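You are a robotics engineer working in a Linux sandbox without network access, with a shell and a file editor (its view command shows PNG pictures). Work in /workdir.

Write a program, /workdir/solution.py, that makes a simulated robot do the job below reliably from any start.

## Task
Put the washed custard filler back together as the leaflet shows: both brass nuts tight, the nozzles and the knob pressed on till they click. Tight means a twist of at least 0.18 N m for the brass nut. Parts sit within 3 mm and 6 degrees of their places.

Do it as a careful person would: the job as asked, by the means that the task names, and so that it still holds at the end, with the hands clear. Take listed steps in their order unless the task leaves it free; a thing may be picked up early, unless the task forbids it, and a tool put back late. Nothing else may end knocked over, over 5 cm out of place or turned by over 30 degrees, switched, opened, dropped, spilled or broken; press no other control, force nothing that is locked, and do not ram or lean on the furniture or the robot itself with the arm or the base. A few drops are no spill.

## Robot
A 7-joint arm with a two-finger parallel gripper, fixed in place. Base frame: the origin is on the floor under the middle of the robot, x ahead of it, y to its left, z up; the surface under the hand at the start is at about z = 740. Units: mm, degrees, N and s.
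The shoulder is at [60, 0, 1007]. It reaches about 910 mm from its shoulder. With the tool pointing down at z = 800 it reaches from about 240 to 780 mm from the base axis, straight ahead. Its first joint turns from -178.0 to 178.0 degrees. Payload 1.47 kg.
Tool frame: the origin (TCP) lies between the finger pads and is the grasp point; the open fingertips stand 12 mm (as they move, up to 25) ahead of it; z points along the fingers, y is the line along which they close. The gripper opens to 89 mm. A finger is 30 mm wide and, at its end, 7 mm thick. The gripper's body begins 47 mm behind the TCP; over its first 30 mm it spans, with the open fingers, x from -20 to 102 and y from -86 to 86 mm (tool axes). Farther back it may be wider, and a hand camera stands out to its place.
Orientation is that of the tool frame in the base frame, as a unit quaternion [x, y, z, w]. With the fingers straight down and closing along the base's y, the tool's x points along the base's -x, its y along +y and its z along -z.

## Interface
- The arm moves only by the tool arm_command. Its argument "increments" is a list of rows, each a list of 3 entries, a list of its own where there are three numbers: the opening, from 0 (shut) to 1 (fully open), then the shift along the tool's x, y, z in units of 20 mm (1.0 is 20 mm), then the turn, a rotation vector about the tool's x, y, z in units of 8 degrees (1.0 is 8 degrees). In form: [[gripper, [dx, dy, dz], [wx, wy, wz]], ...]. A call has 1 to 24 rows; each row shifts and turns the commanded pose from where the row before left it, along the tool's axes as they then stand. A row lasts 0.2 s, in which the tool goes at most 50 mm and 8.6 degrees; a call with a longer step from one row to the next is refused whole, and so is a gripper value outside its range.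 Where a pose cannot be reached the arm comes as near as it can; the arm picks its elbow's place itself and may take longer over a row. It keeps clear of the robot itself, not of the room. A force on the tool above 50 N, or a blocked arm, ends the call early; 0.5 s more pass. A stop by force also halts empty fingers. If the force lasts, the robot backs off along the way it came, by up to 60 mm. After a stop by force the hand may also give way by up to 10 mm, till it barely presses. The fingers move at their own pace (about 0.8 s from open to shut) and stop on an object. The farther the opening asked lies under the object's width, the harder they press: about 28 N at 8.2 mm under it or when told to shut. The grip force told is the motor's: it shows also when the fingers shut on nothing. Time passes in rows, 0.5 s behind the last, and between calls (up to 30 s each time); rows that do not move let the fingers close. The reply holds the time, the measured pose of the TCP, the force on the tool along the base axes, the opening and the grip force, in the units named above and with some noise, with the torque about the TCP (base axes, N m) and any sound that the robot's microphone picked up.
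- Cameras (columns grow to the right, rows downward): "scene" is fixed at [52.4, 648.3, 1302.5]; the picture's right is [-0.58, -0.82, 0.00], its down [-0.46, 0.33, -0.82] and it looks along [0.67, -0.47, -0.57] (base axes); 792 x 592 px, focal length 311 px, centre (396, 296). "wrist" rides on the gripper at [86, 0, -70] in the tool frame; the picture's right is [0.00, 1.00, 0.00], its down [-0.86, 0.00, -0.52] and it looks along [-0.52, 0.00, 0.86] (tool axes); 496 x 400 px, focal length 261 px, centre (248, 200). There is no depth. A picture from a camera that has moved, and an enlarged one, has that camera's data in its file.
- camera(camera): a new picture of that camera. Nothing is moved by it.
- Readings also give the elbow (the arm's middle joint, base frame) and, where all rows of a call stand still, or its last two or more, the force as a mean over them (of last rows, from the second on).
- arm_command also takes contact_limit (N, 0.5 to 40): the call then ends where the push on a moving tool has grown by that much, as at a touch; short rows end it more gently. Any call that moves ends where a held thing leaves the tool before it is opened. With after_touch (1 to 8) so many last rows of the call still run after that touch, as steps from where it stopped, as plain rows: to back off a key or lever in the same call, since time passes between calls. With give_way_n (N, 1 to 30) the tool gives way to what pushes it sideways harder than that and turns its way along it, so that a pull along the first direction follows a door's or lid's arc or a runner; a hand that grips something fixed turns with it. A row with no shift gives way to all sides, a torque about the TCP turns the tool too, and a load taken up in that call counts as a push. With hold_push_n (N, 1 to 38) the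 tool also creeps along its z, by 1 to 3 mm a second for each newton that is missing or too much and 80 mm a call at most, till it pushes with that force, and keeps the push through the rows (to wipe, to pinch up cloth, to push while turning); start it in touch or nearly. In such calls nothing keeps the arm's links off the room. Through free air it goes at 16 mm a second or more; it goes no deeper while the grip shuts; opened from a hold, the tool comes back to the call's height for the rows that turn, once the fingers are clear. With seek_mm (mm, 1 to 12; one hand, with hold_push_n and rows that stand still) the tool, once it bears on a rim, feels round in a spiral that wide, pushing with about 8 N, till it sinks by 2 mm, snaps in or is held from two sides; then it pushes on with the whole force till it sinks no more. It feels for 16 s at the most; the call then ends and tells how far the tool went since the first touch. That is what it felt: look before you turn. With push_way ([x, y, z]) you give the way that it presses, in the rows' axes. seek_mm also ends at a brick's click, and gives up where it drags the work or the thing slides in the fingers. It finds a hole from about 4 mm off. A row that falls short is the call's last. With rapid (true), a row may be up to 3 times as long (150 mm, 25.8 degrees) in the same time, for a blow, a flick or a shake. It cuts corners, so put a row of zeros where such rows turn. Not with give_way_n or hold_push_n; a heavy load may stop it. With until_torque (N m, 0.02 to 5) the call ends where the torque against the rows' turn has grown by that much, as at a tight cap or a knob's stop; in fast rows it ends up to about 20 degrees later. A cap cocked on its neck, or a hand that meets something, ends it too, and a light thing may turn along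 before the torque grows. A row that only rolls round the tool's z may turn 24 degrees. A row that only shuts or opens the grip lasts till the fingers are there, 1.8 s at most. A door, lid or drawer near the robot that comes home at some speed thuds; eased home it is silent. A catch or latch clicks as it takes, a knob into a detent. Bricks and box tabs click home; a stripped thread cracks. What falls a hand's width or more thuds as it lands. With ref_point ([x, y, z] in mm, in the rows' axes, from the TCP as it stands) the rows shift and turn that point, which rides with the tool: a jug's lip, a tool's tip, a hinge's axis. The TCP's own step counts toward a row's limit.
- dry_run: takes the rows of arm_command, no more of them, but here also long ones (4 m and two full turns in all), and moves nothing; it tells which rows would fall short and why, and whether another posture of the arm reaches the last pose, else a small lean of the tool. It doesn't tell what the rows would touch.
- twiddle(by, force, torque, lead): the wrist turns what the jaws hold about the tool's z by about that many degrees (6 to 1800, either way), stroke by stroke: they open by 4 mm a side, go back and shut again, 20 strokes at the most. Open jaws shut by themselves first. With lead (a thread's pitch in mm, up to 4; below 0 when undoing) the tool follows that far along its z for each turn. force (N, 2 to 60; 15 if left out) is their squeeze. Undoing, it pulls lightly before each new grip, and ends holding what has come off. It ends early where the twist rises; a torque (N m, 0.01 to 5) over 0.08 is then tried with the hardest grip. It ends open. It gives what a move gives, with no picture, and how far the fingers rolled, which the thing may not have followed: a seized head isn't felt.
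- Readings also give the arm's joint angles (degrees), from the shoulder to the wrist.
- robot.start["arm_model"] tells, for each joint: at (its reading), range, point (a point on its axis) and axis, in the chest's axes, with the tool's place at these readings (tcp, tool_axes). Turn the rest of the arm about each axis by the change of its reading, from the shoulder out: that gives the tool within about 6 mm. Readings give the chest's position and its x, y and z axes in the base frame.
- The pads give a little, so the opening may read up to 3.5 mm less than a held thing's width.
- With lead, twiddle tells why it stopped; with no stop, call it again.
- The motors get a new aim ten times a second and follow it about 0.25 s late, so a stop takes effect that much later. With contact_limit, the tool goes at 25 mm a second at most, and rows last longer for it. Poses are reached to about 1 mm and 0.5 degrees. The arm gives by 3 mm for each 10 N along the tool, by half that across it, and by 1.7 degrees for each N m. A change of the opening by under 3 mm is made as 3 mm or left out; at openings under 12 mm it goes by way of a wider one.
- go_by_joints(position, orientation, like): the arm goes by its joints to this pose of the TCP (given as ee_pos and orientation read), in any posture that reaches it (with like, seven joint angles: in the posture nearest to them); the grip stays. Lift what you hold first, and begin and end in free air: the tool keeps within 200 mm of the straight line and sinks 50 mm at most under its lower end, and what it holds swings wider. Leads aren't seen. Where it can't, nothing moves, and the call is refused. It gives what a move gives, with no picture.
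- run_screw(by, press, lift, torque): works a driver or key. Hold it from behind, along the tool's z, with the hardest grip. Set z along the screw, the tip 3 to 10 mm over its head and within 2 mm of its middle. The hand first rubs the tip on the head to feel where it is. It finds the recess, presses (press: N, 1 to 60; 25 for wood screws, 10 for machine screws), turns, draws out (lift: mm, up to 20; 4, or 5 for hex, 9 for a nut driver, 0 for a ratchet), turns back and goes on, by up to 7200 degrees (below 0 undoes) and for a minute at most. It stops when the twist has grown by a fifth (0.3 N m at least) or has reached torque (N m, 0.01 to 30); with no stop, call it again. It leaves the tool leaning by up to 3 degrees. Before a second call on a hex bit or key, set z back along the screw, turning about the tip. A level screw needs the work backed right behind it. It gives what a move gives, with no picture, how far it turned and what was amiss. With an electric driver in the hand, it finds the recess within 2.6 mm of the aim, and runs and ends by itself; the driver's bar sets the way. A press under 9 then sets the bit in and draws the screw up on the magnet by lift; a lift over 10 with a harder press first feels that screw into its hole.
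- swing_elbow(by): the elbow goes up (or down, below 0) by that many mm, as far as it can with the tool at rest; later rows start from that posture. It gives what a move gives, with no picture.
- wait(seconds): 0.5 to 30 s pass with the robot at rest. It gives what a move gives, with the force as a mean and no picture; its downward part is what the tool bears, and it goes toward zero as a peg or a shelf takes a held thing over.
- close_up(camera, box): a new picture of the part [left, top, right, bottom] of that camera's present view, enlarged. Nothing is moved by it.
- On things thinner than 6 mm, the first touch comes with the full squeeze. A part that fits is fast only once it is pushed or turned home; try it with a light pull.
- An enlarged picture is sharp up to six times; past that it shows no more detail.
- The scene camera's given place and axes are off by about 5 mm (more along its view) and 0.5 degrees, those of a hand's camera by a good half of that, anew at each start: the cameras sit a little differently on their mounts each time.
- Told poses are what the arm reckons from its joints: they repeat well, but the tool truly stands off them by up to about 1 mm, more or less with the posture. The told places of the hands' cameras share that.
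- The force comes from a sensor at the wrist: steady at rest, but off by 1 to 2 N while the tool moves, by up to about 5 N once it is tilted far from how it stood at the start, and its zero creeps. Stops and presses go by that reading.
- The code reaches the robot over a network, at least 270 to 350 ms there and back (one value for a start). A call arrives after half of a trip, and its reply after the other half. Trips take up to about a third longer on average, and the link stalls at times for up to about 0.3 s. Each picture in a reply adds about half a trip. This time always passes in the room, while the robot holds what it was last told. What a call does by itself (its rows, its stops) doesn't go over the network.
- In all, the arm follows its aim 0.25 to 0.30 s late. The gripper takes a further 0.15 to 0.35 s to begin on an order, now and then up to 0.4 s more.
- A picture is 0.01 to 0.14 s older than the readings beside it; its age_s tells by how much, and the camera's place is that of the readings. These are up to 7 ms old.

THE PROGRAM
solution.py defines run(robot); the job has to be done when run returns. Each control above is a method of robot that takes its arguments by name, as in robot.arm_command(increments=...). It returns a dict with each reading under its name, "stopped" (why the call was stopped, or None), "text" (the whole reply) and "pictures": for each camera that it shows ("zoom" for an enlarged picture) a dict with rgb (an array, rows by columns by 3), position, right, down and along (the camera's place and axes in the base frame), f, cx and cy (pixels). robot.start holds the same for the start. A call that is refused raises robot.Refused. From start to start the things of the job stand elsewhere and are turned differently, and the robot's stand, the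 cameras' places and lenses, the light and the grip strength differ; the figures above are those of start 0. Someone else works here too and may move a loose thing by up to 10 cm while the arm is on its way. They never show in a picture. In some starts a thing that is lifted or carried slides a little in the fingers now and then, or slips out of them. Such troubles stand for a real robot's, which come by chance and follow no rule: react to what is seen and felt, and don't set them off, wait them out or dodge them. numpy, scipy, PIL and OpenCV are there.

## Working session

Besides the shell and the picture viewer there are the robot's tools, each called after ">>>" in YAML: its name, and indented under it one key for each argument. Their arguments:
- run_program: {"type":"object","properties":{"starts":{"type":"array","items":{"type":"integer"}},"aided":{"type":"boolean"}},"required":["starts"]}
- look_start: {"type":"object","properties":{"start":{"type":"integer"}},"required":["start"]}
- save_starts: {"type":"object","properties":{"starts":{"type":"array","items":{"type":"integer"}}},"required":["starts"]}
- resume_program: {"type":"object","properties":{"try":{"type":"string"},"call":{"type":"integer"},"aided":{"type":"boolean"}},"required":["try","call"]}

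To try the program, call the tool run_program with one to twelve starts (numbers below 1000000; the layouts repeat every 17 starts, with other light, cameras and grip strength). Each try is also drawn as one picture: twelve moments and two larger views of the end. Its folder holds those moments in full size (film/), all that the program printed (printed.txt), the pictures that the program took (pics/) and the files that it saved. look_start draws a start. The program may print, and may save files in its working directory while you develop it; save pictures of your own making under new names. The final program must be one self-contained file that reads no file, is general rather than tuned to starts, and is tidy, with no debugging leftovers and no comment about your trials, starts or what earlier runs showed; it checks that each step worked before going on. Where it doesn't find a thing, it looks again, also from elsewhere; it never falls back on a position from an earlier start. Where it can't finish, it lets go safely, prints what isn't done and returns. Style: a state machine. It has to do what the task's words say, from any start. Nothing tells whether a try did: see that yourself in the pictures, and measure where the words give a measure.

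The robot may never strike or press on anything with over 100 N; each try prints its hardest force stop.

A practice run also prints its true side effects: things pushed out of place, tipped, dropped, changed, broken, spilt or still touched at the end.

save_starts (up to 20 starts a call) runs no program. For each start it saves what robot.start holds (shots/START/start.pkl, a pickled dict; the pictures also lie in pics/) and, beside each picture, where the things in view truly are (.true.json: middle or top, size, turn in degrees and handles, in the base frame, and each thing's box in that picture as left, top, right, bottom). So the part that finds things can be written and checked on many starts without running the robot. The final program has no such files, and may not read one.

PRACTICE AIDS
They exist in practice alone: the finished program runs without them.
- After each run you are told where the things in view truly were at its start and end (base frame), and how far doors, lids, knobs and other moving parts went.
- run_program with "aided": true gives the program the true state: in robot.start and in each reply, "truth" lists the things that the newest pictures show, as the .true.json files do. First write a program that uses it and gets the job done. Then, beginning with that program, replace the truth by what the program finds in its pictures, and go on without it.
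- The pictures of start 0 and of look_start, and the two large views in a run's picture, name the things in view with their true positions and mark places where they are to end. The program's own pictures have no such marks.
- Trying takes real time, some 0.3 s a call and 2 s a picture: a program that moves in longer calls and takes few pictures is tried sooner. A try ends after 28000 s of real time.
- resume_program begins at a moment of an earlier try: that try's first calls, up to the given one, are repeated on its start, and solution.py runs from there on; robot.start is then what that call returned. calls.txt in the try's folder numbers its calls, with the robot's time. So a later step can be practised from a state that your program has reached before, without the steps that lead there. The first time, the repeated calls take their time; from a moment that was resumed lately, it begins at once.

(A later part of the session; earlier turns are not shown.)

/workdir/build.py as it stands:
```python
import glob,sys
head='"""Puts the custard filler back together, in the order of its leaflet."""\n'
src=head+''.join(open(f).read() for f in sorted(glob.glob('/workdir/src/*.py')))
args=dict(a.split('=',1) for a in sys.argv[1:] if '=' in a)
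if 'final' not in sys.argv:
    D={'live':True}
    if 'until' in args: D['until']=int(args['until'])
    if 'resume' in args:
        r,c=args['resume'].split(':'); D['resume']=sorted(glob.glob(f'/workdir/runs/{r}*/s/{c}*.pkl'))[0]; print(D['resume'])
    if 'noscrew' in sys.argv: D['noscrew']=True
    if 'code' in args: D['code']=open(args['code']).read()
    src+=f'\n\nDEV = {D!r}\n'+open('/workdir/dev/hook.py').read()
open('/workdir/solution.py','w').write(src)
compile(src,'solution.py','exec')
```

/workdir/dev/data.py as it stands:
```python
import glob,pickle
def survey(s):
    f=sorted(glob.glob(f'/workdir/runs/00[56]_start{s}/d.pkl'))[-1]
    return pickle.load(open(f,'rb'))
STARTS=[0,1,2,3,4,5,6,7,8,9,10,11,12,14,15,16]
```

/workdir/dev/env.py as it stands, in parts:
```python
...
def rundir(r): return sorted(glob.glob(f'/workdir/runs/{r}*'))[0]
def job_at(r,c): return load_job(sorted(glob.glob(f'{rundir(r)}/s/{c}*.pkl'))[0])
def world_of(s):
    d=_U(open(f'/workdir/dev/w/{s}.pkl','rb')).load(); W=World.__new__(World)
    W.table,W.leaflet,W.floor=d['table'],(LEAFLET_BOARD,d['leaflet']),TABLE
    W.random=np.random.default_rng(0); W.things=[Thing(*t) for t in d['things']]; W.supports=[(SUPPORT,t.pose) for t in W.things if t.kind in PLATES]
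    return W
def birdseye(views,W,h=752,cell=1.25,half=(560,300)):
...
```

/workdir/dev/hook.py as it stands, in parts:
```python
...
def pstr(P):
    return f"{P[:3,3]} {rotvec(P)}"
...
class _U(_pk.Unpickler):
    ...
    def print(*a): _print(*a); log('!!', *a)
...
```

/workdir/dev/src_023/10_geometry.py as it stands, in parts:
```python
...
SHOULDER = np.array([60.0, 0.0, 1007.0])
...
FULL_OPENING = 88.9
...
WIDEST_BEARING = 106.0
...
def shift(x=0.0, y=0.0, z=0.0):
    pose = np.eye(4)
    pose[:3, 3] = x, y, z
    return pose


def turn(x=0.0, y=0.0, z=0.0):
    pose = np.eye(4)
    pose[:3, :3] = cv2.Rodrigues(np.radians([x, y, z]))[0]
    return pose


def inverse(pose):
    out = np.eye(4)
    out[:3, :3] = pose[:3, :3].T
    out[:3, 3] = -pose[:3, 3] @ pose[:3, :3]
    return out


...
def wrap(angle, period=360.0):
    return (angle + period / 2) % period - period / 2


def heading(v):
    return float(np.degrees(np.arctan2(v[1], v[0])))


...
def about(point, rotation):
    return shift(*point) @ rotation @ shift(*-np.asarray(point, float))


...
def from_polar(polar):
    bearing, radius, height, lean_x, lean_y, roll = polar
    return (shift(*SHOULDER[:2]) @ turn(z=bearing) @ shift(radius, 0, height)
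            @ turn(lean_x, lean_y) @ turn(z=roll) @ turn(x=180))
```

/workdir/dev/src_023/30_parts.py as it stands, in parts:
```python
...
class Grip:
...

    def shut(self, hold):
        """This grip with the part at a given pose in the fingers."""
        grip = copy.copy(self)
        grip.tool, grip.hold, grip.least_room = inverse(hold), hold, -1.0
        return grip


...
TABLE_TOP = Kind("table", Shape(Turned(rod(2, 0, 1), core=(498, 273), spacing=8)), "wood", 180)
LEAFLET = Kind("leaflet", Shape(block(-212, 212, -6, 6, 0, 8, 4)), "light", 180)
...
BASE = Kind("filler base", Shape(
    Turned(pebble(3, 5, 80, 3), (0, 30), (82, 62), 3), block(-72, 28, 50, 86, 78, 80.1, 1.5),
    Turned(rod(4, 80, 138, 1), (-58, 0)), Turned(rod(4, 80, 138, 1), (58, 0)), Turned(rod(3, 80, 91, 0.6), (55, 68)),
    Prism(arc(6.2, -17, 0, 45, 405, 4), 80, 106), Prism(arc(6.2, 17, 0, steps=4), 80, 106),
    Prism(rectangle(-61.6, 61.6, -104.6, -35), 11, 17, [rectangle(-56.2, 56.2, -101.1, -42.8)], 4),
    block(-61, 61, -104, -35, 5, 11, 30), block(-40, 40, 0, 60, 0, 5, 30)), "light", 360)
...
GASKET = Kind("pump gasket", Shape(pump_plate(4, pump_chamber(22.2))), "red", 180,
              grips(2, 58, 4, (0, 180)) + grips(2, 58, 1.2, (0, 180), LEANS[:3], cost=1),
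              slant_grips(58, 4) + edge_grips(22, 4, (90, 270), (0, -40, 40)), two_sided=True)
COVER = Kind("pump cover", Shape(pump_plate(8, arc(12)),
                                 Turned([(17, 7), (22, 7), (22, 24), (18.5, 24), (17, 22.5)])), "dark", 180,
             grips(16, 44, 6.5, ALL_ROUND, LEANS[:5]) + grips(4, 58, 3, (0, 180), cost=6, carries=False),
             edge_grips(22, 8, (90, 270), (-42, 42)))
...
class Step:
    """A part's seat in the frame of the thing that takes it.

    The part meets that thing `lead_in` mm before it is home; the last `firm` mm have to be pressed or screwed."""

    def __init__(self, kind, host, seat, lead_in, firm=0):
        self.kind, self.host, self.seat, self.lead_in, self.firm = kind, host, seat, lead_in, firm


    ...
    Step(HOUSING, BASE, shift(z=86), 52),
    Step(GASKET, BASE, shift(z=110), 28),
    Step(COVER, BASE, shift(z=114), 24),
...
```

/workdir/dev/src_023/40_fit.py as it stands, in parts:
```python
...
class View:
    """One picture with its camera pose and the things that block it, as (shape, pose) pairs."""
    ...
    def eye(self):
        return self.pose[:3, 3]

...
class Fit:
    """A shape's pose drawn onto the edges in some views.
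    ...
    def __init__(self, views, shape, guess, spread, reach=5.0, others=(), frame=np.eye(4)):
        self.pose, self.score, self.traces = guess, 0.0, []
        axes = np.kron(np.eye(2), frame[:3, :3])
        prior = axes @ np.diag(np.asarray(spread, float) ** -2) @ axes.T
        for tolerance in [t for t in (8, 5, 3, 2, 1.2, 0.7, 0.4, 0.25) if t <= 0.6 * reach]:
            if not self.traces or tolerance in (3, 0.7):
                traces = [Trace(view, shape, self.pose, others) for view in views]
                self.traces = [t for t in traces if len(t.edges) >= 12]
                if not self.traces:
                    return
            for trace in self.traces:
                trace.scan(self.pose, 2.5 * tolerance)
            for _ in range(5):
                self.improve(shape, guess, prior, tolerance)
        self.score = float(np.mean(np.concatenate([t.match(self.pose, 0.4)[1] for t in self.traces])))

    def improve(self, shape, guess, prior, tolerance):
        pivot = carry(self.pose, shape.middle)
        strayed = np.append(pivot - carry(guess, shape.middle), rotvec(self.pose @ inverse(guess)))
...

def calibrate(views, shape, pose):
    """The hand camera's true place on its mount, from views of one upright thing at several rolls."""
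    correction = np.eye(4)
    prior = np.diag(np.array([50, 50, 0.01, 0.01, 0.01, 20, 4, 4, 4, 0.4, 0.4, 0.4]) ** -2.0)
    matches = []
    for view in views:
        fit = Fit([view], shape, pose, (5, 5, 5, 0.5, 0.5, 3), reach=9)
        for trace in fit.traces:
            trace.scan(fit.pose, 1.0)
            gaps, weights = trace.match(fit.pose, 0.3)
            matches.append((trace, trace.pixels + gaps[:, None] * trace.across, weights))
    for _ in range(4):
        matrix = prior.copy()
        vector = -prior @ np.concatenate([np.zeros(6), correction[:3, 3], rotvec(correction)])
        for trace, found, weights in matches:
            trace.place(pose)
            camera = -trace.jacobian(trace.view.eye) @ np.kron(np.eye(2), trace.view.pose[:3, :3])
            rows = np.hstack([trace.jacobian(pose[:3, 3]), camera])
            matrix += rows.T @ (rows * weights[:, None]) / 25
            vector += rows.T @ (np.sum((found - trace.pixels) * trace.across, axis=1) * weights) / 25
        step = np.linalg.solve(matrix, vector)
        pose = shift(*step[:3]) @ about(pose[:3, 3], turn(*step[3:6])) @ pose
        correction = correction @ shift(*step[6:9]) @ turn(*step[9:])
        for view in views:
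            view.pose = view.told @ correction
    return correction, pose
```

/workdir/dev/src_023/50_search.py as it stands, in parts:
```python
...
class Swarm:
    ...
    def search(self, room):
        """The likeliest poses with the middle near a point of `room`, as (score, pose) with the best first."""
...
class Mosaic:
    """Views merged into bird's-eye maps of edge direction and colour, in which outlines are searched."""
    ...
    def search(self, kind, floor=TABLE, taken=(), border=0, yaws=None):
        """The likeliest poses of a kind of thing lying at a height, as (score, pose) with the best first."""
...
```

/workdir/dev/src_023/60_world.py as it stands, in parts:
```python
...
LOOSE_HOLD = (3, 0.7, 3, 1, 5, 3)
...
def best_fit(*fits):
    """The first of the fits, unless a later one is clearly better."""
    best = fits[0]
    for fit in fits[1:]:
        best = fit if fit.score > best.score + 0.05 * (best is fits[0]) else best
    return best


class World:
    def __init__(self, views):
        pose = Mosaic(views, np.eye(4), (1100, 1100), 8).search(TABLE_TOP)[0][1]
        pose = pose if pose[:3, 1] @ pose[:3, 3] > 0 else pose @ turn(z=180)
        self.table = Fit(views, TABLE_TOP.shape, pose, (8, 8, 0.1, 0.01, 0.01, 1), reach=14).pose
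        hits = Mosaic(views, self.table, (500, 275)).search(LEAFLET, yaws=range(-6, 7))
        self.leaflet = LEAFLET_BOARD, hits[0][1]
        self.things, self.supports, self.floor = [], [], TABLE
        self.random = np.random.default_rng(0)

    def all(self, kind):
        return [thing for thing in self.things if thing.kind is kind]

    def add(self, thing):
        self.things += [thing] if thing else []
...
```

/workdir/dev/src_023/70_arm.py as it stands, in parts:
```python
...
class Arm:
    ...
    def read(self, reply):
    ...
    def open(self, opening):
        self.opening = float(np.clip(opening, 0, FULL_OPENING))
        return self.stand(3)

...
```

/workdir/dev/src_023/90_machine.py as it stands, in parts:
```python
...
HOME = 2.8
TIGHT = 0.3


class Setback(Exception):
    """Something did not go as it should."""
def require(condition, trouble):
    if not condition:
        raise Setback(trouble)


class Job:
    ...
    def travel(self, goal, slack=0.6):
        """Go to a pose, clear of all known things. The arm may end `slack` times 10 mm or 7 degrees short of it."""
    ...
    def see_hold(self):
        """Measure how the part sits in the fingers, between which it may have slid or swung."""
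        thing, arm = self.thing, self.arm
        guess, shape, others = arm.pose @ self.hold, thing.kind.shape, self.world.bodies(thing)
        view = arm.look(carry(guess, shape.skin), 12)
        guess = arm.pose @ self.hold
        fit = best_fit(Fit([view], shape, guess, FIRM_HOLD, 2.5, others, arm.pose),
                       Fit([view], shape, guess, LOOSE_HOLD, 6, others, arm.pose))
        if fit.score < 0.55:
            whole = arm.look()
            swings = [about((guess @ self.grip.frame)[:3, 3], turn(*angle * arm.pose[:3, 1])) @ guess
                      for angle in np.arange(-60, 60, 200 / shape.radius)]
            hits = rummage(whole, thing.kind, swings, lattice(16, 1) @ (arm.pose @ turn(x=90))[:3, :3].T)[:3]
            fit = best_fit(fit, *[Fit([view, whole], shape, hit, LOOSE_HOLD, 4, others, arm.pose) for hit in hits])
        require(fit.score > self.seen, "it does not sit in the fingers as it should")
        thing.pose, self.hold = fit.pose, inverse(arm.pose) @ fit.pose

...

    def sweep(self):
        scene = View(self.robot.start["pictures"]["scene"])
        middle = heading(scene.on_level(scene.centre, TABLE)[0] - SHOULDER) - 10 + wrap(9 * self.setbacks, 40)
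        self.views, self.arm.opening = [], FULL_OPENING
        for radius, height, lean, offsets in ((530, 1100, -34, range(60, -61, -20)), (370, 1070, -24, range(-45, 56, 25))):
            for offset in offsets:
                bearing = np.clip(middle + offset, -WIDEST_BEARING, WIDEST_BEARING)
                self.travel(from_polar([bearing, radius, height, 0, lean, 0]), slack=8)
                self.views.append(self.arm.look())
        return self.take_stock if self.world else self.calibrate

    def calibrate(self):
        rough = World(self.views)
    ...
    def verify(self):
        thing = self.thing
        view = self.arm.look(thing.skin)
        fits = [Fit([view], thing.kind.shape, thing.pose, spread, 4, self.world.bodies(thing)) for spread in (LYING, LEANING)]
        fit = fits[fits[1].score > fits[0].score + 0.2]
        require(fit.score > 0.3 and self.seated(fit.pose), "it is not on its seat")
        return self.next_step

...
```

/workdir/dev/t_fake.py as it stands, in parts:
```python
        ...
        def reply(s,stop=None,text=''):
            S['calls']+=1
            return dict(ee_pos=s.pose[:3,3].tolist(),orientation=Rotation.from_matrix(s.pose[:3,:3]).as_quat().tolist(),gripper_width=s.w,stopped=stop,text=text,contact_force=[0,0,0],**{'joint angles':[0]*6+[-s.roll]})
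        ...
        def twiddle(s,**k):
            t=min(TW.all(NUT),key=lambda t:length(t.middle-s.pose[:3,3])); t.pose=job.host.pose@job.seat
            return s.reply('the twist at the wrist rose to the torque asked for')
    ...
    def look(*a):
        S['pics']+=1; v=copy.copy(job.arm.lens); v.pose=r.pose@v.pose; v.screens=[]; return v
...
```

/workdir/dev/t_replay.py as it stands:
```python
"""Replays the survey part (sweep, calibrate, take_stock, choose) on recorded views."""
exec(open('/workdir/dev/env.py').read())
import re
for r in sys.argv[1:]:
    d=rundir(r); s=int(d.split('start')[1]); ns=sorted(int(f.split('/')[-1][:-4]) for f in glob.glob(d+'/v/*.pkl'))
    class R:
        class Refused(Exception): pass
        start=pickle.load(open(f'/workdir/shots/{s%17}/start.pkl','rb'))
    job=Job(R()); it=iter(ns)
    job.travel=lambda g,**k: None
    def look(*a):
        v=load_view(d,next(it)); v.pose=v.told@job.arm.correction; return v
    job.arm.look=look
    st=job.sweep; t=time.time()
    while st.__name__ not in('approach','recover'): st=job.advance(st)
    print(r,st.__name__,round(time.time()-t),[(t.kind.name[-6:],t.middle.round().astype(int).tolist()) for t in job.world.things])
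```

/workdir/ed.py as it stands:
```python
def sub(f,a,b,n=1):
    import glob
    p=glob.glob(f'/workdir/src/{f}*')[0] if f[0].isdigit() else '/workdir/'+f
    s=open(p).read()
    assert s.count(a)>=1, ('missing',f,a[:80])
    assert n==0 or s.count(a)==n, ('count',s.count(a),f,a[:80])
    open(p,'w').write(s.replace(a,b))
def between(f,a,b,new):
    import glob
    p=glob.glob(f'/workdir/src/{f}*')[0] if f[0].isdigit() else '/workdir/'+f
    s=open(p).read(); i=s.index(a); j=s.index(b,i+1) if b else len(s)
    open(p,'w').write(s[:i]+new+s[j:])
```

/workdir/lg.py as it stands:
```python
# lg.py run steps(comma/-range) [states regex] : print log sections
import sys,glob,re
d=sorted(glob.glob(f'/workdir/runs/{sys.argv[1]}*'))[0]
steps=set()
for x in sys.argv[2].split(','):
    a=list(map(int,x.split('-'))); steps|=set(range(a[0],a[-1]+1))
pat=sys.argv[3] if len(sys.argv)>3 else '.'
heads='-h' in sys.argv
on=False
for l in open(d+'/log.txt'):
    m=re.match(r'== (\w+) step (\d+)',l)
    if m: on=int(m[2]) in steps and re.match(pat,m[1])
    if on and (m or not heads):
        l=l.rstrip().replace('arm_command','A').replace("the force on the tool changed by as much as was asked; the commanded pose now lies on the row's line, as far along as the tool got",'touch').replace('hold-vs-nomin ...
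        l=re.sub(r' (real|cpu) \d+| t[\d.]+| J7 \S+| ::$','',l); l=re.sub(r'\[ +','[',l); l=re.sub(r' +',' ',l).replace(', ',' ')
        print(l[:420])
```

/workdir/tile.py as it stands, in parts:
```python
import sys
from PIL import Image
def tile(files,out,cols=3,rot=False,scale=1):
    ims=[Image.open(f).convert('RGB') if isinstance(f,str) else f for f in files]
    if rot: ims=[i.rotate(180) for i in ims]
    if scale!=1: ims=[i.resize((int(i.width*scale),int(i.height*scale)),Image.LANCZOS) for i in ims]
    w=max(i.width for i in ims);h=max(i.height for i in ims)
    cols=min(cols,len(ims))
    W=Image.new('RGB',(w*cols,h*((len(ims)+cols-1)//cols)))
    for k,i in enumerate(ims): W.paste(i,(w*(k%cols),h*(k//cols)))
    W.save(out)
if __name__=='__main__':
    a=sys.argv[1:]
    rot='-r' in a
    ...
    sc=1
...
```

```bash
cd /workdir && export OMP_NUM_THREADS=1 && cat > /tmp/t1.py <<'E'
__name__='x'
exec(open('/workdir/dev/env.py').read())
d=rundir('020_start26')
j=json.load(open(d+'/pics/000_scene.json')); j['rgb']=np.array(Image.open(d+'/pics/000_scene.png'))[...,:3]
sc=[View(j)]+[View(pickle.load(open(f'/workdir/shots/{s}/start.pkl','rb'))['pictures']['scene']) for s in (12,16,109)]
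for scene,l in zip(sc,(9,12,16,7)):
    hits=Mosaic([scene], np.eye(4), (1100, 1100), 8).search(TABLE_TOP)
    print(world_of(l).table[:2,3],[(round(s,2),p[:2,3].tolist()) for s,p in hits])
E
python3 /tmp/t1.py; cat ed.py; sed -n 1,30p src/10_geometry.py; cat dev/t_fake.py | head -80
```

```text
[498.41 383.71] [(0.33, [596.0, -748.0]), (0.32, [516.0, 388.0]), (0.32, [780.0, 308.0]), (0.3, [660.0, -836.0]), (0.3, [700.0, 236.0]), (0.29, [548.0, -692.0])]
[388.04 414.79] [(0.36, [252.0, 268.0]), (0.33, [332.0, 340.0]), (0.33, [404.0, 412.0]), (0.32, [52.0, -716.0]), (0.29, [348.0, 20.0]), (0.28, [20.0, -780.0])]
[388.36 421.18] [(0.33, [244.0, 276.0]), (0.32, [396.0, 420.0]), (0.3, [-36.0, -212.0]), (0.3, [172.0, -132.0]), (0.29, [-92.0, 308.0]), (0.29, [316.0, 356.0])]
[566.51 384.97] [(0.37, [404.0, 220.0]), (0.29, [564.0, 388.0]), (0.28, [452.0, 276.0]), (0.26, [340.0, 164.0]), (0.24, [-84.0, -604.0]), (0.24, [84.0, -644.0])]
def sub(f,a,b,n=1):
    import glob
    p=glob.glob(f'/workdir/src/{f}*')[0] if f[0].isdigit() else '/workdir/'+f
    s=open(p).read()
    assert s.count(a)>=1, ('missing',f,a[:80])
    assert n==0 or s.count(a)==n, ('count',s.count(a),f,a[:80])
    open(p,'w').write(s.replace(a,b))
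def between(f,a,b,new):
    import glob
    p=glob.glob(f'/workdir/src/{f}*')[0] if f[0].isdigit() else '/workdir/'+f
    s=open(p).read(); i=s.index(a); j=s.index(b,i+1) if b else len(s)
    open(p,'w').write(s[:i]+new+s[j:])
import copy
import functools

import cv2
import numpy as np
from scipy.spatial import cKDTree
from scipy.spatial.transform import Rotation

TABLE = 740.0
SHOULDER = np.array([60.0, 0.0, 1007.0])
EYE = np.array([86.0, 0.0, -70.0])
FULL_OPENING = 88.9
LONGEST_STRETCH = 636.0
WIDEST_BEARING = 106.0
UP = np.array([0.0, 0.0, 1.0])


# ---------------------------------------------------------------- poses (4 x 4, mm and degrees)

def shift(x=0.0, y=0.0, z=0.0):
    pose = np.eye(4)
    pose[:3, 3] = x, y, z
    return pose


def turn(x=0.0, y=0.0, z=0.0):
    pose = np.eye(4)
    pose[:3, :3] = cv2.Rodrigues(np.radians([x, y, z]))[0]
    return pose

"""Logic test: kinematic fake robot, oracle vision, random troubles.  t_fake.py LAYOUT SEED TROUBLE"""
exec(open('/workdir/dev/env.py').read())
import traceback
cv2.setNumThreads(1)
def trial(L,seed,trouble,verbose=False):
    rng=np.random.default_rng(seed); W=world_of(L); TW=world_of(L); true=TW.things
    S=dict(held=None,hold=None,calls=0,pics=0,notes=[],state='')
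    class R:
        class Refused(Exception): pass
        start=pickle.load(open(f'/workdir/shots/{L}/start.pkl','rb'))
        def reply(s,stop=None,text=''):
            S['calls']+=1
            return dict(ee_pos=s.pose[:3,3].tolist(),orientation=Rotation.from_matrix(s.pose[:3,:3]).as_quat().tolist(),gripper_width=s.w,stopped=stop,text=text,contact_force=[0,0,0],**{'joint angles':[0]*6+[-s.roll]})
        def drop(s):
            t=S['held']; S['held']=None; tumble(t,t.middle,40)
        def arm_command(s,increments,contact_limit=None,hold_push_n=None,**k):
            assert 1<=len(increments)<=24
            for g,d,w in increments:
                assert 0<=g<=1 and length(np.array(d))*20<=50 and (length(np.array(w))*8<=8.6 or (abs(w[0])+abs(w[1])+length(np.array(d))<1e-9 and abs(w[2])*8<=24)),(g,d,w)
                new=s.pose@shift(*np.array(d)*20)@turn(*np.array(w)*8)
                if S['held'] is not None and contact_limit and job.engaged(new@S['hold']) and job.off_seat(new@S['hold'])[0]<min(job.step.firm,job.off_seat(s.pose@S['hold'])[0]):
                    ax=(job.host.pose@job.seat)[:3,2]; s.pose=shift(*ax*(job.step.firm-job.off_seat(new@S['hold'])[0]))@new; S['held'].pose=s.pose@S['hold']
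                    return s.reply('touch')
                s.pose=new; s.roll+=wrap(to_polar(new)[5]-s.roll)
                if abs(s.roll)>178: note('roll %.0f'%s.roll)
                if stretch(new)>645: note('stretch')
                want=g*FULL_OPENING
                if S['held'] is not None:
                    S['held'].pose=s.pose@S['hold']
                    if want>s.w: S['held']=None; s.w=want
                    elif S['state'] in('lift','carry') and rng.random()<trouble*0.02:
                        note('DROP'); s.drop(); s.w=0; return s.reply('the held thing left the tool')
                elif want<1 and s.w>1 and job.grip and S['state']!='press_down':
                    t=min(TW.all(job.thing.kind),key=lambda t:length(t.middle-job.thing.middle))
                    if length(t.middle-job.thing.middle)<5: S['held']=t; S['hold']=job.grip.hold.copy(); s.w=job.grip.width-0.5
                    else: s.w=0
                else: s.w=want
                if job.thing and S['state']!='press_down':
                    me=S['held'] or min(TW.all(job.thing.kind),key=lambda t:length(t.middle-job.thing.middle))
                    c=clearance(s.pose,s.w,TW.obstacles(me),3,(me.kind.shape,S['hold']) if S['held'] is not None and S['state'] in('carry','find_base') else None)
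                    if c<-0.5: note('bump %.0f'%c)
            text=''
            if hold_push_n and hold_push_n>=10 and job.step.kind in(KNOB,NOZZLE):
                text='heard: snap\n'
                if S['held'] is not None: s.pose=job.tool_for(0); S['held'].pose=s.pose@S['hold']
            return s.reply(None,text)
        def twiddle(s,**k):
            t=min(TW.all(NUT),key=lambda t:length(t.middle-s.pose[:3,3])); t.pose=job.host.pose@job.seat
            return s.reply('the twist at the wrist rose to the torque asked for')
        def wait(s,**k): return s.reply()
        def dry_run(s,increments):
            assert 1<=len(increments)<=24
            return dict(text='would fall short' if rng.random()<0.03 else '')
        def go_by_joints(s,position,orientation,like):
            s.pose=shift(*position); s.pose[:3,:3]=Rotation.from_quat(orientation).as_matrix(); s.roll=-like[6]
            if S['held'] is not None: S['held'].pose=s.pose@S['hold']
            return s.reply()
    def note(m):
        m=f"{job.step.kind.name[-6:]}/{S['state']}:{m}"
        if not S['notes'] or S['notes'][-1].split(' ')[:-1]!=m.split(' ')[:-1] or ' ' not in m: S['notes'].append(m)
    def tumble(t,at,r):
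        old=t.pose
        for i in range(400):
            a=rng.uniform(0,6.3); d=rng.uniform(0.2,1)*(r+i/2)
            t.pose=shift(at[0]+d*np.cos(a),at[1]+d*np.sin(a),TABLE)@turn(z=rng.uniform(0,360))@t.kind.rests[rng.integers(len(t.kind.rests))]
            if gap(t.body,TW.obstacles(t)+TW.supports)>10 and (np.abs(carry(inverse(TW.table),t.middle)[:2])<(470,250)).all() and length(t.middle[:2])<800: return
        t.pose=old
    r=R(); job=Job(r); r.pose=job.arm.pose.copy(); r.w=88.9; r.roll=-job.arm.joints[6]; job.world=W
    def look(*a):
        S['pics']+=1; v=copy.copy(job.arm.lens); v.pose=r.pose@v.pose; v.screens=[]; return v
    job.arm.look=look
    def fit(self,views,shape,guess,spread,reach=5,*a):
        self.pose,self.score,self.traces=guess,0.1,[type('T',(),dict(edges=[0]*200))]
        for t in true:
            if t.kind.shape is shape:
                sp=t.kind.spins if t.kind.period else [turn(z=heading((inverse(t.pose)@guess)[:3,0]))]
                p=min((t.pose@x for x in sp),key=lambda p:length(rotvec(inverse(p)@guess)))
                if length(carry(p,shape.skin)-carry(guess,shape.skin)).max()<2*reach: self.pose,self.score=p,0.7
    Fit.__init__=fit
    def find(w,views,kind):
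```

```bash
cd /workdir && export OMP_NUM_THREADS=1 && cat > /tmp/e.py <<'E'
from ed import *
sub('60','''class World:
    def __init__(self, views):
        pose = Mosaic(views, np.eye(4), (1100, 1100), 8).search(TABLE_TOP)[0][1]
        pose = pose if pose[:3, 1] @ pose[:3, 3] > 0 else pose @ turn(z=180)
        self.table = Fit(views, TABLE_TOP.shape, pose, (8, 8, 0.1, 0.01, 0.01, 1), reach=14).pose
        hits = Mosaic(views, self.table, (500, 275)).search(LEAFLET, yaws=range(-6, 7))
''','''def find_table(views):
    """The table top's rough pose, with its y away from the robot."""
    pose = Mosaic(views, shift(SHOULDER[0]), (1100, 1100), 8).search(TABLE_TOP, border=380)[0][1]
    return pose if pose[:3, 1] @ pose[:3, 3] > 0 else pose @ turn(z=180)


class World:
    def __init__(self, views):
        self.table = Fit(views, TABLE_TOP.shape, find_table(views), (8, 8, 0.1, 0.01, 0.01, 1), reach=14).pose
        hits = Mosaic(views, self.table, (500, 275)).search(LEAFLET, border=40, yaws=range(-6, 7))
''')
between('90','    def sweep(self):','    def calibrate','''    def sweep(self):
        earlier = [View(self.robot.start["pictures"]["scene"]), *self.views]
        self.views, self.arm.opening = [], FULL_OPENING
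        for radius, height, lean, offsets in SWEEPS:
            middle = heading(find_table(earlier + self.views)[:3, 3] - SHOULDER) + wrap(7 * self.setbacks, 20)
            for offset in offsets:
                bearing = np.clip(middle + offset, -WIDEST_BEARING, WIDEST_BEARING)
                self.travel(from_polar([bearing, radius, height, 0, lean, 0]), slack=8)
                self.views.append(self.arm.look())
        return self.take_stock if self.world else self.calibrate

''')
sub('90','''TIGHT = 0.3
''','''TWISTS = (0.3, 0.3, 0.3, 0.28, 0.26, 0.24, 0.24)
SWEEPS = ((530, 1100, -34, range(57, -64, -20)), (370, 1070, -24, range(-52, 49, 25)))
''')
sub('90','''        for _ in range(5):
            if not arm.read(self.robot.twiddle(by=1800, force=20, torque=TIGHT, lead=1.25)):
                break
        require("torque asked" in (arm.stopped or ""), "it did not come tight")
        return self.release
''','''        for torque in TWISTS:
            arm.read(self.robot.twiddle(by=1800, force=20, torque=torque, lead=1.25))
            if "torque asked" in arm.text:
                return self.release
            require(not arm.stopped or "N m" in arm.stopped, arm.stopped)
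        raise Setback("it did not come tight")
''')
sub('90','fits[0].score + 0.2]','fits[0].score + 0.3]')
sub('90','''        if fit.score < 0.55:
            whole = arm.look()
            swings = [about((guess @ self.grip.frame)[:3, 3], turn(*angle * arm.pose[:3, 1])) @ guess
                      for angle in np.arange(-60, 60, 200 / shape.radius)]
''','''        if fit.score < 0.55 and self.grip.width < 10:
            sags = [guess @ self.grip.pivoted(turn(x=angle)) for angle in (-18, -12, -6, 6, 12, 18)]
            fit = best_fit(fit, *[Fit([view], shape, sag, LOOSE_HOLD, 6, others, arm.pose) for sag in sags])
        if fit.score < 0.55:
            whole = arm.look()
            swings = [guess @ self.grip.pivoted(turn(y=angle)) for angle in np.arange(-60, 60, 200 / shape.radius)]
''')
sub('90','slid or swung.','slid, swung or sagged.')
sub('30','''    def shut(self, hold):''','''    def pivoted(self, rotation):
        """A turn about the place of the pinch, in the part's frame."""
        return self.frame @ rotation @ inverse(self.frame)

    def shut(self, hold):''')
sub('30','Step(GASKET, BASE, shift(z=110), 28)','Step(GASKET, BASE, shift(z=110), 28, 2)')
sub('30','''    The part meets that thing `lead_in` mm before it is home; the last `firm` mm have to be pressed or screwed."""''',
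'''    The part meets that thing `lead_in` mm before it is home. It slides on until `firm` mm are left,
    for which it is pressed, screwed or, where the fingertips land first, let go."""''')
sub('dev/t_fake.py',"return s.reply('the twist at the wrist rose to the torque asked for')","return s.reply(*['the twist at the wrist rose to the torque asked for']*2)")
E
PYTHONPATH=. python3 /tmp/e.py && python3 build.py && (python3 dev/t_fake.py "8" "0" 0 & python3 dev/t_replay.py 023_start43 023_start59; wait) | cut -c1-400; grep -n "EYE" src/*.py
```

```text
023_start43 approach 83 [('r base', [459, 340, 810]), ('ousing', [334, 484, 753]), ('gasket', [147, 558, 755]), (' plate', [772, 109, 770]), (' plate', [83, 494, 760]), ('er lid', [647, -23, 758]), (' cover', [210, 620, 765]), ('p tray', [556, 53, 751]), ('e knob', [326, 220, 750]), ('hopper', [667, 106, 793]), (' stand', [648, 261, 751]), (' rotor', [303, 373, 752]), (' rotor', [394, 535, 752]), 
023_start59 approach 223 [('r base', [409, 350, 809]), ('ousing', [294, 529, 752]), ('gasket', [106, 597, 755]), (' plate', [772, 164, 769]), (' plate', [49, 527, 757]), ('er lid', [585, 22, 757]), (' cover', [162, 667, 764]), ('p tray', [503, 101, 749]), ('e knob', [574, 440, 749]), (' stand', [601, 276, 749]), (' rotor', [174, 477, 751]), (' rotor', [249, 391, 751]), ('ss nut', [341, 203, 747]),
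src/10_geometry.py:11:EYE = np.array([86.0, 0.0, -70.0])Traceback (most recent call last):
  File "/workdir/dev/t_fake.py", line 101, in <module>
    for o in p.starmap(trial,[(L,s,float(sys.argv[3]),'-v' in sys.argv) for L in Ls for s in seeds],1): print(o)
                                                                                 ^^
TypeError: 'int' object is not iterable
```

```bash
cd /workdir && export OMP_NUM_THREADS=1 && sed -i '/^EYE = /d' src/10_geometry.py && grep -n "EYE" dev/*.py | head -3; python3 dev/t_fake.py "[8,3]" "[0]" 0 | cut -c1-400; python3 build.py
```

```text
dev/arm0.py:6:        s.eye=shift(*EYE)@turn(y=-31.1)@turn(z=90)
L8 seed 0 left 0 calls 196 pics 98 cpu 63 :: p tray/rub_in:bump -2
L3 seed 0 left 0 calls 178 pics 95 cpu 45 :: e knob/approach:roll 181; p tray/rub_in:bump -1
```

>>> run_program:
  starts: [54,56,61,65,51,52,53,64]

```text
start 54: the program ran to its end; ended at 1004 s after 378 calls; force stops 0; side effects: none; picture: runs/026_start54/film.png
truly, at the start (base frame, mm): custard filler base middle [497.0, 303.0, 809.0], turned -44.0 degrees; wear plate middle [117.0, 464.0, 756.0], turned -43.0 degrees; pump gasket middle [179.0, 529.0, 755.0], turned -43.0 degrees; pump cover middle [181.0, 646.0, 761.0], turned 174.0 degrees; pump housing middle [398.0, 479.0, 752.0], turned -53.0 degrees; lobe rotor middle [216.0, 363.0, 751.0], turned -1.0 degrees; lobe rotor middle [333.0, 419.0, 751.0], turned -165.0 degrees; hopper middle [803.0, 267.0, 800.0], turned 164.0 degrees; follower plate middle [844.0, 71.0, 769.0], turned -163.0 degrees; hopper lid middle [682.0, -19.0, 757.0], turned 134.0 degrees; drip tray middle [582.0, 26.0, 750.0], turned 48.0 degrees; brass nut middle [252.0, 296.0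, 747.0], turned -19.0 degrees; filling nozzle middle [490.0, 91.0, 747.0], turned -42.0 degrees; brass nut middle [576.0, 176.0, 747.0], turned 158.0 degrees; filling nozzle middle [554.0, 82.0, 747.0], turned -51.0 degrees; dose knob middle [333.0, 219.0, 749.0], turned -14.0 degrees
truly, at the end (base frame, mm): custard filler base middle [497.0, 303.0, 809.0], turned -44.0 degrees; wear plate middle [500.0, 307.0, 823.0], turned 136.0 degrees; pump gasket middle [499.0, 307.0, 852.0], turned 137.0 degrees; pump cover middle [499.0, 307.0, 866.0], turned 136.0 degrees; pump housing middle [496.0, 302.0, 838.0], turned -44.0 degrees; hopper middle [500.0, 307.0, 922.0], turned -173.0 degrees; hopper lid middle [500.0, 307.0, 992.0], turned 168.0 degrees; drip tray middle [450.0, 254.0, 761.0], turned -44.0 degrees; brass nut middle [458.0, 347.0, 869.0], turned -62.0 degrees; brass nut middle [541.0, 266.0, 869.0], turned -155.0 degrees; filling nozzle middle [433.0, 280.0, 838.0], turned -44.0 degrees; dose knob middle [586.0, 317.0, 830.0], turned 11.0 degrees; hopper stand middle [655.0, 209.0, 749.0], turned 135.0 degrees
dose knob, pick: it is not where it was
The custard filler is assembled.
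left 0 t 1003.6 real 2754 cpu 153

start 56: the program ran to its end; ended at 978 s after 375 calls; force stops 0; side effects: none; picture: runs/026_start56/film.png
truly, at the start (base frame, mm): custard filler base middle [405.0, 365.0, 809.0], turned -53.0 degrees; wear plate middle [80.0, 565.0, 756.0], turned -37.0 degrees; pump gasket middle [134.0, 637.0, 755.0], turned -37.0 degrees; pump cover middle [152.0, 727.0, 765.0], turned 136.0 degrees; pump housing middle [302.0, 568.0, 752.0], turned -42.0 degrees; lobe rotor middle [183.0, 492.0, 751.0], turned 151.0 degrees; lobe rotor middle [241.0, 422.0, 751.0], turned -175.0 degrees; hopper middle [611.0, 336.0, 805.0], turned -45.0 degrees; follower plate middle [791.0, 206.0, 769.0], turned 39.0 degrees; hopper lid middle [593.0, -22.0, 757.0], turned 10.0 degrees; drip tray middle [615.0, 174.0, 750.0], turned 25.0 degrees; brass nut middle [192.0, 366.0, 747.0], turned -110.0 degrees; filling nozzle middle [453.0, 213.0, 747.0], turned -44.0 degrees; brass nut middle [57.0, 479.0, 747.0], turned -78.0 degrees; filling nozzle middle [484.0, 135.0, 747.0], turned -60.0 degrees; dose knob middle [520.0, 466.0, 749.0], turned -123.0 degrees
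truly, at the end (base frame, mm): custard filler base middle [405.0, 365.0, 809.0], turned -53.0 degrees; wear plate middle [409.0, 368.0, 823.0], turned -53.0 degrees; pump gasket middle [408.0, 367.0, 852.0], turned -54.0 degrees; pump cover middle [408.0, 367.0, 866.0], turned 127.0 degrees; pump housing middle [403.0, 364.0, 838.0], turned -54.0 degrees; hopper middle [408.0, 367.0, 922.0], turned -37.0 degrees; hopper lid middle [407.0, 366.0, 992.0], turned 63.0 degrees; drip tray middle [351.0, 324.0, 761.0], turned 127.0 degrees; brass nut middle [373.0, 414.0, 869.0], turned -133.0 degrees; filling nozzle middle [338.0, 353.0, 838.0], turned -53.0 degrees; dose knob middle [495.0, 364.0, 830.0], turned -127.0 degrees; hopper stand middle [611.0, 336.0, 750.0], turned 136.0 degrees
lobe rotor, pick: it is not where it was
The custard filler is assembled.
left 0 t 978.1 real 2818 cpu 149

start 61: the program ran to its end; ended at 1252 s after 502 calls; force stops 0; side effects: none; picture: runs/026_start61/film.png
truly, at the start (base frame, mm): custard filler base middle [327.0, 370.0, 809.0], turned -49.0 degrees; wear plate middle [-13.0, 563.0, 756.0], turned -50.0 degrees; pump gasket middle [56.0, 621.0, 755.0], turned -50.0 degrees; pump cover middle [59.0, 740.0, 760.0], turned 138.0 degrees; pump housing middle [198.0, 508.0, 752.0], turned -32.0 degrees; lobe rotor middle [128.0, 390.0, 751.0], turned 59.0 degrees; lobe rotor middle [174.0, 323.0, 751.0], turned -45.0 degrees; hopper middle [580.0, 201.0, 800.0], turned 49.0 degrees; follower plate middle [697.0, 110.0, 769.0], turned 97.0 degrees; hopper lid middle [543.0, -7.0, 757.0], turned 140.0 degrees; drip tray middle [478.0, 95.0, 750.0], turned 53.0 degrees; brass nut middle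 [-75.0, 519.0, 747.0], turned 161.0 degrees; filling nozzle middle [383.0, 204.0, 747.0], turned -55.0 degrees; brass nut middle [301.0, 200.0, 747.0], turned -14.0 degrees; filling nozzle middle [440.0, 180.0, 747.0], turned -58.0 degrees; dose knob middle [509.0, 409.0, 749.0], turned -62.0 degrees
truly, at the end (base frame, mm): custard filler base middle [327.0, 370.0, 809.0], turned -49.0 degrees; wear plate middle [331.0, 372.0, 823.0], turned -49.0 degrees; pump gasket middle [330.0, 373.0, 852.0], turned -48.0 degrees; pump cover middle [331.0, 372.0, 866.0], turned 131.0 degrees; pump housing middle [326.0, 369.0, 838.0], turned -48.0 degrees; hopper middle [331.0, 373.0, 922.0], turned 76.0 degrees; hopper lid middle [332.0, 372.0, 992.0], turned -165.0 degrees; drip tray middle [277.0, 325.0, 761.0], turned -49.0 degrees; filling nozzle middle [262.0, 352.0, 838.0], turned -49.0 degrees; brass nut middle [292.0, 416.0, 869.0], turned 21.0 degrees; filling nozzle middle [302.0, 307.0, 837.0], turned -48.0 degrees; dose knob middle [418.0, 376.0, 830.0], turned -64.0 degrees; hopper stand middle [513.0, 280.0, 749.0], turned 135.0 degrees
wear plate, lift: it slipped out of the fingers
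brass nut, carry: stopped in row 6: the held thing left the tool; the commanded pose is now the measured one
brass nut, approach: it is not where it was
brass nut, approach: it is not where it was
brass nut, approach: it is not where it was
brass nut, pick: row 1 steps farther than a row can; nothing moved
brass nut, approach: it is not where it was
brass nut, approach: another thing is in the way
The custard filler is assembled.
left 0 t 1251.6 real 3165 cpu 236

start 65: the program ran to its end; ended at 1004 s after 377 calls; force stops 0; side effects: none; picture: runs/026_start65/film.png
truly, at the start (base frame, mm): custard filler base middle [489.0, 54.0, 809.0], turned -93.0 degrees; wear plate middle [401.0, 455.0, 756.0], turned -85.0 degrees; pump gasket middle [491.0, 462.0, 755.0], turned -85.0 degrees; pump cover middle [560.0, 541.0, 761.0], turned 124.0 degrees; pump housing middle [534.0, 262.0, 752.0], turned -90.0 degrees; lobe rotor middle [425.0, 324.0, 751.0], turned -163.0 degrees; lobe rotor middle [435.0, 244.0, 751.0], turned 132.0 degrees; hopper middle [670.0, 7.0, 805.0], turned -94.0 degrees; follower plate middle [606.0, -203.0, 769.0], turned -64.0 degrees; hopper lid middle [422.0, -320.0, 757.0], turned 48.0 degrees; drip tray middle [375.0, -188.0, 750.0], turned -5.0 degrees; brass nut middle [343.0, 319.0, 747.0], turned 88.0 degrees; filling nozzle middle [381.0, -65.0, 747.0], turned -90.0 degrees; brass nut middle [606.0, 230.0, 747.0], turned -83.0 degrees; filling nozzle middle [485.0, -208.0, 747.0], turned -90.0 degrees; dose knob middle [346.0, 76.0, 749.0], turned -64.0 degrees
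truly, at the end (base frame, mm): custard filler base middle [489.0, 54.0, 809.0], turned -93.0 degrees; wear plate middle [493.0, 53.0, 823.0], turned -93.0 degrees; pump gasket middle [493.0, 54.0, 852.0], turned -93.0 degrees; pump cover middle [493.0, 54.0, 866.0], turned 87.0 degrees; pump housing middle [487.0, 55.0, 838.0], turned -93.0 degrees; hopper middle [493.0, 54.0, 922.0], turned -85.0 degrees; hopper lid middle [493.0, 54.0, 992.0], turned 105.0 degrees; drip tray middle [422.0, 56.0, 761.0], turned 87.0 degrees; brass nut middle [496.0, 112.0, 869.0], turned 35.0 degrees; filling nozzle middle [430.0, 87.0, 838.0], turned -93.0 degrees; filling nozzle middle [427.0, 28.0, 838.0], turned -93.0 degrees; dose knob middle [558.0, -5.0, 830.0], turned -110.0 degrees; hopper stand middle [670.0, 8.0, 749.0], turned 86.0 degrees
pump housing, lift: it slipped out of the fingers
The custard filler is assembled.
left 0 t 1003.9 real 2718 cpu 150

start 51: the program ran to its end; ended at 1261 s after 503 calls; force stops 0; side effects: none; picture: runs/026_start51/film.png
truly, at the start (base frame, mm): custard filler base middle [501.0, 19.0, 809.0], turned -92.0 degrees; wear plate middle [388.0, 401.0, 756.0], turned -93.0 degrees; pump gasket middle [478.0, 396.0, 755.0], turned -93.0 degrees; pump cover middle [568.0, 391.0, 765.0], turned -93.0 degrees; pump housing middle [558.0, 224.0, 752.0], turned -85.0 degrees; lobe rotor middle [361.0, 251.0, 751.0], turned 105.0 degrees; lobe rotor middle [473.0, 197.0, 751.0], turned 168.0 degrees; hopper middle [712.0, -157.0, 800.0], turned 28.0 degrees; follower plate middle [598.0, -330.0, 769.0], turned -77.0 degrees; hopper lid middle [389.0, -374.0, 757.0], turned -37.0 degrees; drip tray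 middle [428.0, -232.0, 750.0], turned -3.0 degrees; brass nut middle [348.0, 184.0, 747.0], turned 75.0 degrees; filling nozzle middle [356.0, -109.0, 747.0], turned -83.0 degrees; brass nut middle [352.0, 40.0, 747.0], turned 51.0 degrees; filling nozzle middle [363.0, -152.0, 747.0], turned -94.0 degrees; dose knob middle [478.0, -109.0, 749.0], turned 13.0 degrees
truly, at the end (base frame, mm): custard filler base middle [501.0, 19.0, 809.0], turned -92.0 degrees; wear plate middle [504.0, 19.0, 823.0], turned -92.0 degrees; pump gasket middle [505.0, 20.0, 852.0], turned -92.0 degrees; pump cover middle [505.0, 19.0, 866.0], turned -92.0 degrees; pump housing middle [499.0, 20.0, 838.0], turned -92.0 degrees; hopper middle [504.0, 19.0, 922.0], turned 48.0 degrees; hopper lid middle [504.0, 19.0, 992.0], turned 7.0 degrees; drip tray middle [434.0, 20.0, 761.0], turned 88.0 degrees; brass nut middle [507.0, 77.0, 869.0], turned 41.0 degrees; filling nozzle middle [441.0, 51.0, 838.0], turned -92.0 degrees; brass nut middle [503.0, -39.0, 869.0], turned -21.0 degrees; filling nozzle middle [439.0, -9.0, 838.0], turned -92.0 degrees; dose knob middle [571.0, -38.0, 830.0], turned 91.0 degrees; hopper stand middle [561.0, -165.0, 749.0], turned 90.0 degrees
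pump gasket, insert: it slipped out of the fingers
pump gasket, search: it is not to be seen
pump gasket, search: it is not to be seen
pump gasket, search: it is not to be seen
The custard filler is assembled.
left 0 t 1260.5 real 3651 cpu 648

start 52: the program ran to its end; ended at 1055 s after 379 calls; force stops 0; side effects: none; picture: runs/026_start52/film.png
truly, at the start (base frame, mm): custard filler base middle [448.0, 9.0, 809.0], turned -90.0 degrees; wear plate middle [316.0, 380.0, 756.0], turned -88.0 degrees; pump gasket middle [406.0, 383.0, 755.0], turned -88.0 degrees; pump cover middle [516.0, 434.0, 764.0], turned -71.0 degrees; pump housing middle [537.0, 187.0, 752.0], turned -89.0 degrees; lobe rotor middle [302.0, -35.0, 751.0], turned 75.0 degrees; lobe rotor middle [435.0, 204.0, 751.0], turned 151.0 degrees; hopper middle [594.0, -178.0, 800.0], turned -4.0 degrees; follower plate middle [600.0, -337.0, 769.0], turned 21.0 degrees; hopper lid middle [362.0, -346.0, 757.0], turned -88.0 degrees; drip tray middle [353.0, -241.0, 750.0], turned 3.0 degrees; brass nut middle [298.0, 145.0, 747.0], turned -165.0 degrees; filling nozzle middle [375.0, -117.0, 747.0], turned -107.0 degrees; brass nut middle [312.0, 199.0, 747.0], turned -53.0 degrees; filling nozzle middle [468.0, -241.0, 747.0], turned -81.0 degrees; dose knob middle [617.0, -58.0, 749.0], turned 6.0 degrees
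truly, at the end (base frame, mm): custard filler base middle [448.0, 9.0, 809.0], turned -90.0 degrees; wear plate middle [452.0, 9.0, 823.0], turned -90.0 degrees; pump gasket middle [452.0, 9.0, 852.0], turned -90.0 degrees; pump cover middle [452.0, 10.0, 866.0], turned -91.0 degrees; pump housing middle [446.0, 9.0, 838.0], turned -90.0 degrees; hopper middle [453.0, 10.0, 922.0], turned 26.0 degrees; hopper lid middle [452.0, 10.0, 992.0], turned -43.0 degrees; drip tray middle [380.0, 8.0, 761.0], turned 90.0 degrees; brass nut middle [452.0, -49.0, 869.0], turned 129.0 degrees; filling nozzle middle [387.0, 39.0, 838.0], turned -90.0 degrees; brass nut middle [452.0, 67.0, 869.0], turned -76.0 degrees; filling nozzle middle [387.0, -21.0, 838.0], turned -90.0 degrees; dose knob middle [520.0, -45.0, 830.0], turned 52.0 degrees; hopper stand middle [511.0, -165.0, 749.0], turned 90.0 degrees
dose knob, pick: it is not where it was
The custard filler is assembled.
left 0 t 1054.7 real 2895 cpu 157

start 53: the program ran to its end; ended at 1087 s after 413 calls; force stops 0; side effects: none; picture: runs/026_start53/film.png
truly, at the start (base frame, mm): custard filler base middle [546.0, -30.0, 809.0], turned -90.0 degrees; wear plate middle [405.0, 330.0, 756.0], turned -94.0 degrees; pump gasket middle [495.0, 323.0, 755.0], turned -94.0 degrees; pump cover middle [594.0, 356.0, 765.0], turned -77.0 degrees; pump housing middle [607.0, 150.0, 752.0], turned -79.0 degrees; lobe rotor middle [426.0, 105.0, 751.0], turned 170.0 degrees; lobe rotor middle [407.0, 165.0, 751.0], turned -92.0 degrees; hopper middle [775.0, -198.0, 800.0], turned -77.0 degrees; follower plate middle [654.0, -391.0, 769.0], turned 58.0 degrees; hopper lid middle [462.0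, -424.0, 757.0], turned 92.0 degrees; drip tray middle [469.0, -311.0, 750.0], turned 8.0 degrees; brass nut middle [409.0, -1.0, 747.0], turned -67.0 degrees; filling nozzle middle [444.0, -154.0, 747.0], turned -86.0 degrees; brass nut middle [488.0, 194.0, 747.0], turned -22.0 degrees; filling nozzle middle [463.0, -223.0, 747.0], turned -73.0 degrees; dose knob middle [396.0, -53.0, 749.0], turned 83.0 degrees
truly, at the end (base frame, mm): custard filler base middle [546.0, -30.0, 809.0], turned -90.0 degrees; wear plate middle [550.0, -29.0, 823.0], turned 90.0 degrees; pump gasket middle [550.0, -30.0, 852.0], turned 90.0 degrees; pump cover middle [550.0, -30.0, 866.0], turned -90.0 degrees; pump housing middle [544.0, -30.0, 838.0], turned -89.0 degrees; hopper middle [550.0, -30.0, 922.0], turned -79.0 degrees; hopper lid middle [550.0, -29.0, 992.0], turned 135.0 degrees; drip tray middle [479.0, -31.0, 761.0], turned -90.0 degrees; brass nut middle [550.0, -88.0, 869.0], turned -141.0 degrees; filling nozzle middle [485.0, -1.0, 838.0], turned -89.0 degrees; brass nut middle [550.0, 28.0, 869.0], turned -48.0 degrees; filling nozzle middle [485.0, -61.0, 839.0], turned -90.0 degrees; dose knob middle [618.0, -85.0, 830.0], turned 29.0 degrees; hopper stand middle [611.0, -215.0, 749.0], turned 90.0 degrees; leaflet middle [770.0, 190.0, 873.0], turned -90.0 degrees
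pump housing, lift: it slipped out of the fingers
pump housing, carry: stopped in row 5: the held thing left the tool; the commanded pose is now the measured one
hopper, insert: it does not go onto its seat
The custard filler is assembled.
left 0 t 1086.5 real 2953 cpu 169

start 64: the program ran to its end; ended at 520 s after 256 calls; force stops 0; side effects: none; picture: runs/026_start64/film.png
truly, at the start (base frame, mm): custard filler base middle [371.0, 415.0, 809.0], turned -42.0 degrees; wear plate middle [34.0, 592.0, 756.0], turned -37.0 degrees; pump gasket middle [89.0, 664.0, 755.0], turned -37.0 degrees; pump cover middle [106.0, 733.0, 765.0], turned -37.0 degrees; pump housing middle [236.0, 563.0, 752.0], turned -38.0 degrees; lobe rotor middle [213.0, 347.0, 751.0], turned -88.0 degrees; lobe rotor middle [201.0, 440.0, 751.0], turned -52.0 degrees; hopper middle [622.0, 408.0, 800.0], turned 174.0 degrees; follower plate middle [682.0, 216.0, 769.0], turned -68.0 degrees; hopper lid middle [599.0, 25.0, 757.0], turned -144.0 degrees; drip tray middle [533.0, 158.0, 750.0], turned 10.0 degrees; brass nut middle [306.0, 259.0, 747.0], turned -160.0 degrees; filling nozzle middle [377.0, 193.0, 747.0], turned -57.0 degrees; brass nut middle [35.0, 461.0, 747.0], turned -169.0 degrees; filling nozzle middle [470.0, 244.0, 747.0], turned -45.0 degrees; dose knob middle [445.0, 296.0, 749.0], turned 29.0 degrees
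truly, at the end (base frame, mm): custard filler base middle [371.0, 415.0, 809.0], turned -42.0 degrees; wear plate middle [374.0, 419.0, 823.0], turned -42.0 degrees; pump gasket middle [89.0, 664.0, 755.0], turned -37.0 degrees; pump cover middle [106.0, 733.0, 765.0], turned -37.0 degrees; pump housing middle [370.0, 414.0, 838.0], turned -42.0 degrees; lobe rotor middle [386.0, 407.0, 837.0], turned 3.0 degrees; lobe rotor middle [361.0, 430.0, 837.0], turned -42.0 degrees; hopper middle [622.0, 408.0, 800.0], turned 174.0 degrees; follower plate middle [682.0, 216.0, 769.0], turned -68.0 degrees; hopper lid middle [599.0, 25.0, 757.0], turned -144.0 degrees; drip tray middle [328.0, 366.0, 761.0], turned 138.0 degrees; brass nut middle [306.0, 259.0, 747.0], turned -160.0 degrees; filling nozzle middle [377.0, 193.0, 747.0], turned -57.0 degrees; brass nut middle [35.0, 461.0, 747.0], turned -169.0 degrees; filling nozzle middle [470.0, 244.0, 747.0], turned -45.0 degrees; dose knob middle [461.0, 432.0, 830.0], turned 106.0 degrees
pump gasket, choose: there is no way to grip it
pump gasket, choose: there is no way to grip it
pump gasket, choose: there is no way to grip it
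pump gasket, choose: there is no way to grip it
pump gasket, choose: there is no way to grip it
pump gasket, choose: there is no way to grip it
pump gasket, choose: there is no way to grip it
pump gasket, choose: there is no way to grip it
pump gasket, choose: there is no way to grip it
pump gasket, choose: there is no way to grip it
pump gasket, choose: there is no way to grip it
Not done: pump gasket, pump cover, brass nut, brass nut, filling nozzle, filling nozzle, hopper, follower plate, hopper lid
left 9 t 519.2 real 1140 cpu 230
```

```bash
cd /workdir && export OMP_NUM_THREADS=1 && ls runs/026_start64/s | sort -n | tail -40 | tr '\n' ' '; python3 lg.py 012_start13 6 | cut -c1-200 | head -14; cat > /tmp/t1.py <<'E'
__name__='x'
exec(open('/workdir/dev/env.py').read())
import os
d=rundir('026_start64')
f=[x for x in sorted(os.listdir(d+'/s'),key=lambda x:int(x.split('_')[0])) if 'recover' in x][0]
job=job_at('026_start64',f[:-4]); W=job.world
birdseye(job.views,W).save('/tmp/a.png')
g=W.all(GASKET)[0]; c=W.all(COVER)[0]
print(f,pstr(inverse(g.pose)@c.pose))
E
python3 /tmp/t1.py
```

```text
163_lift.pkl 165_carry.pkl 167_align.pkl 170_insert.pkl 173_release.pkl 175_verify.pkl 176_choose.pkl 176_next_step.pkl 176_recover.pkl 178_search.pkl 184_choose.pkl 184_recover.pkl 186_search.pkl 192_choose.pkl 192_recover.pkl 194_search.pkl 200_choose.pkl 200_recover.pkl 202_search.pkl 208_choose.pkl 208_recover.pkl 210_search.pkl 216_choose.pkl 216_recover.pkl 218_search.pkl 224_choose.pkl 224_recover.pkl 226_search.pkl 232_choose.pkl 232_recover.pkl 234_search.pkl 240_choose.pkl 240_recover.pkl 242_search.pkl 248_choose.pkl 248_recover.pkl 250_search.pkl 256_choose.pkl 256_end.pkl 256_give_up.pkl 176_recover.pkl [-28.11  64.44   0.6 ] [-1.36 -0.02 -0.2 ]
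```

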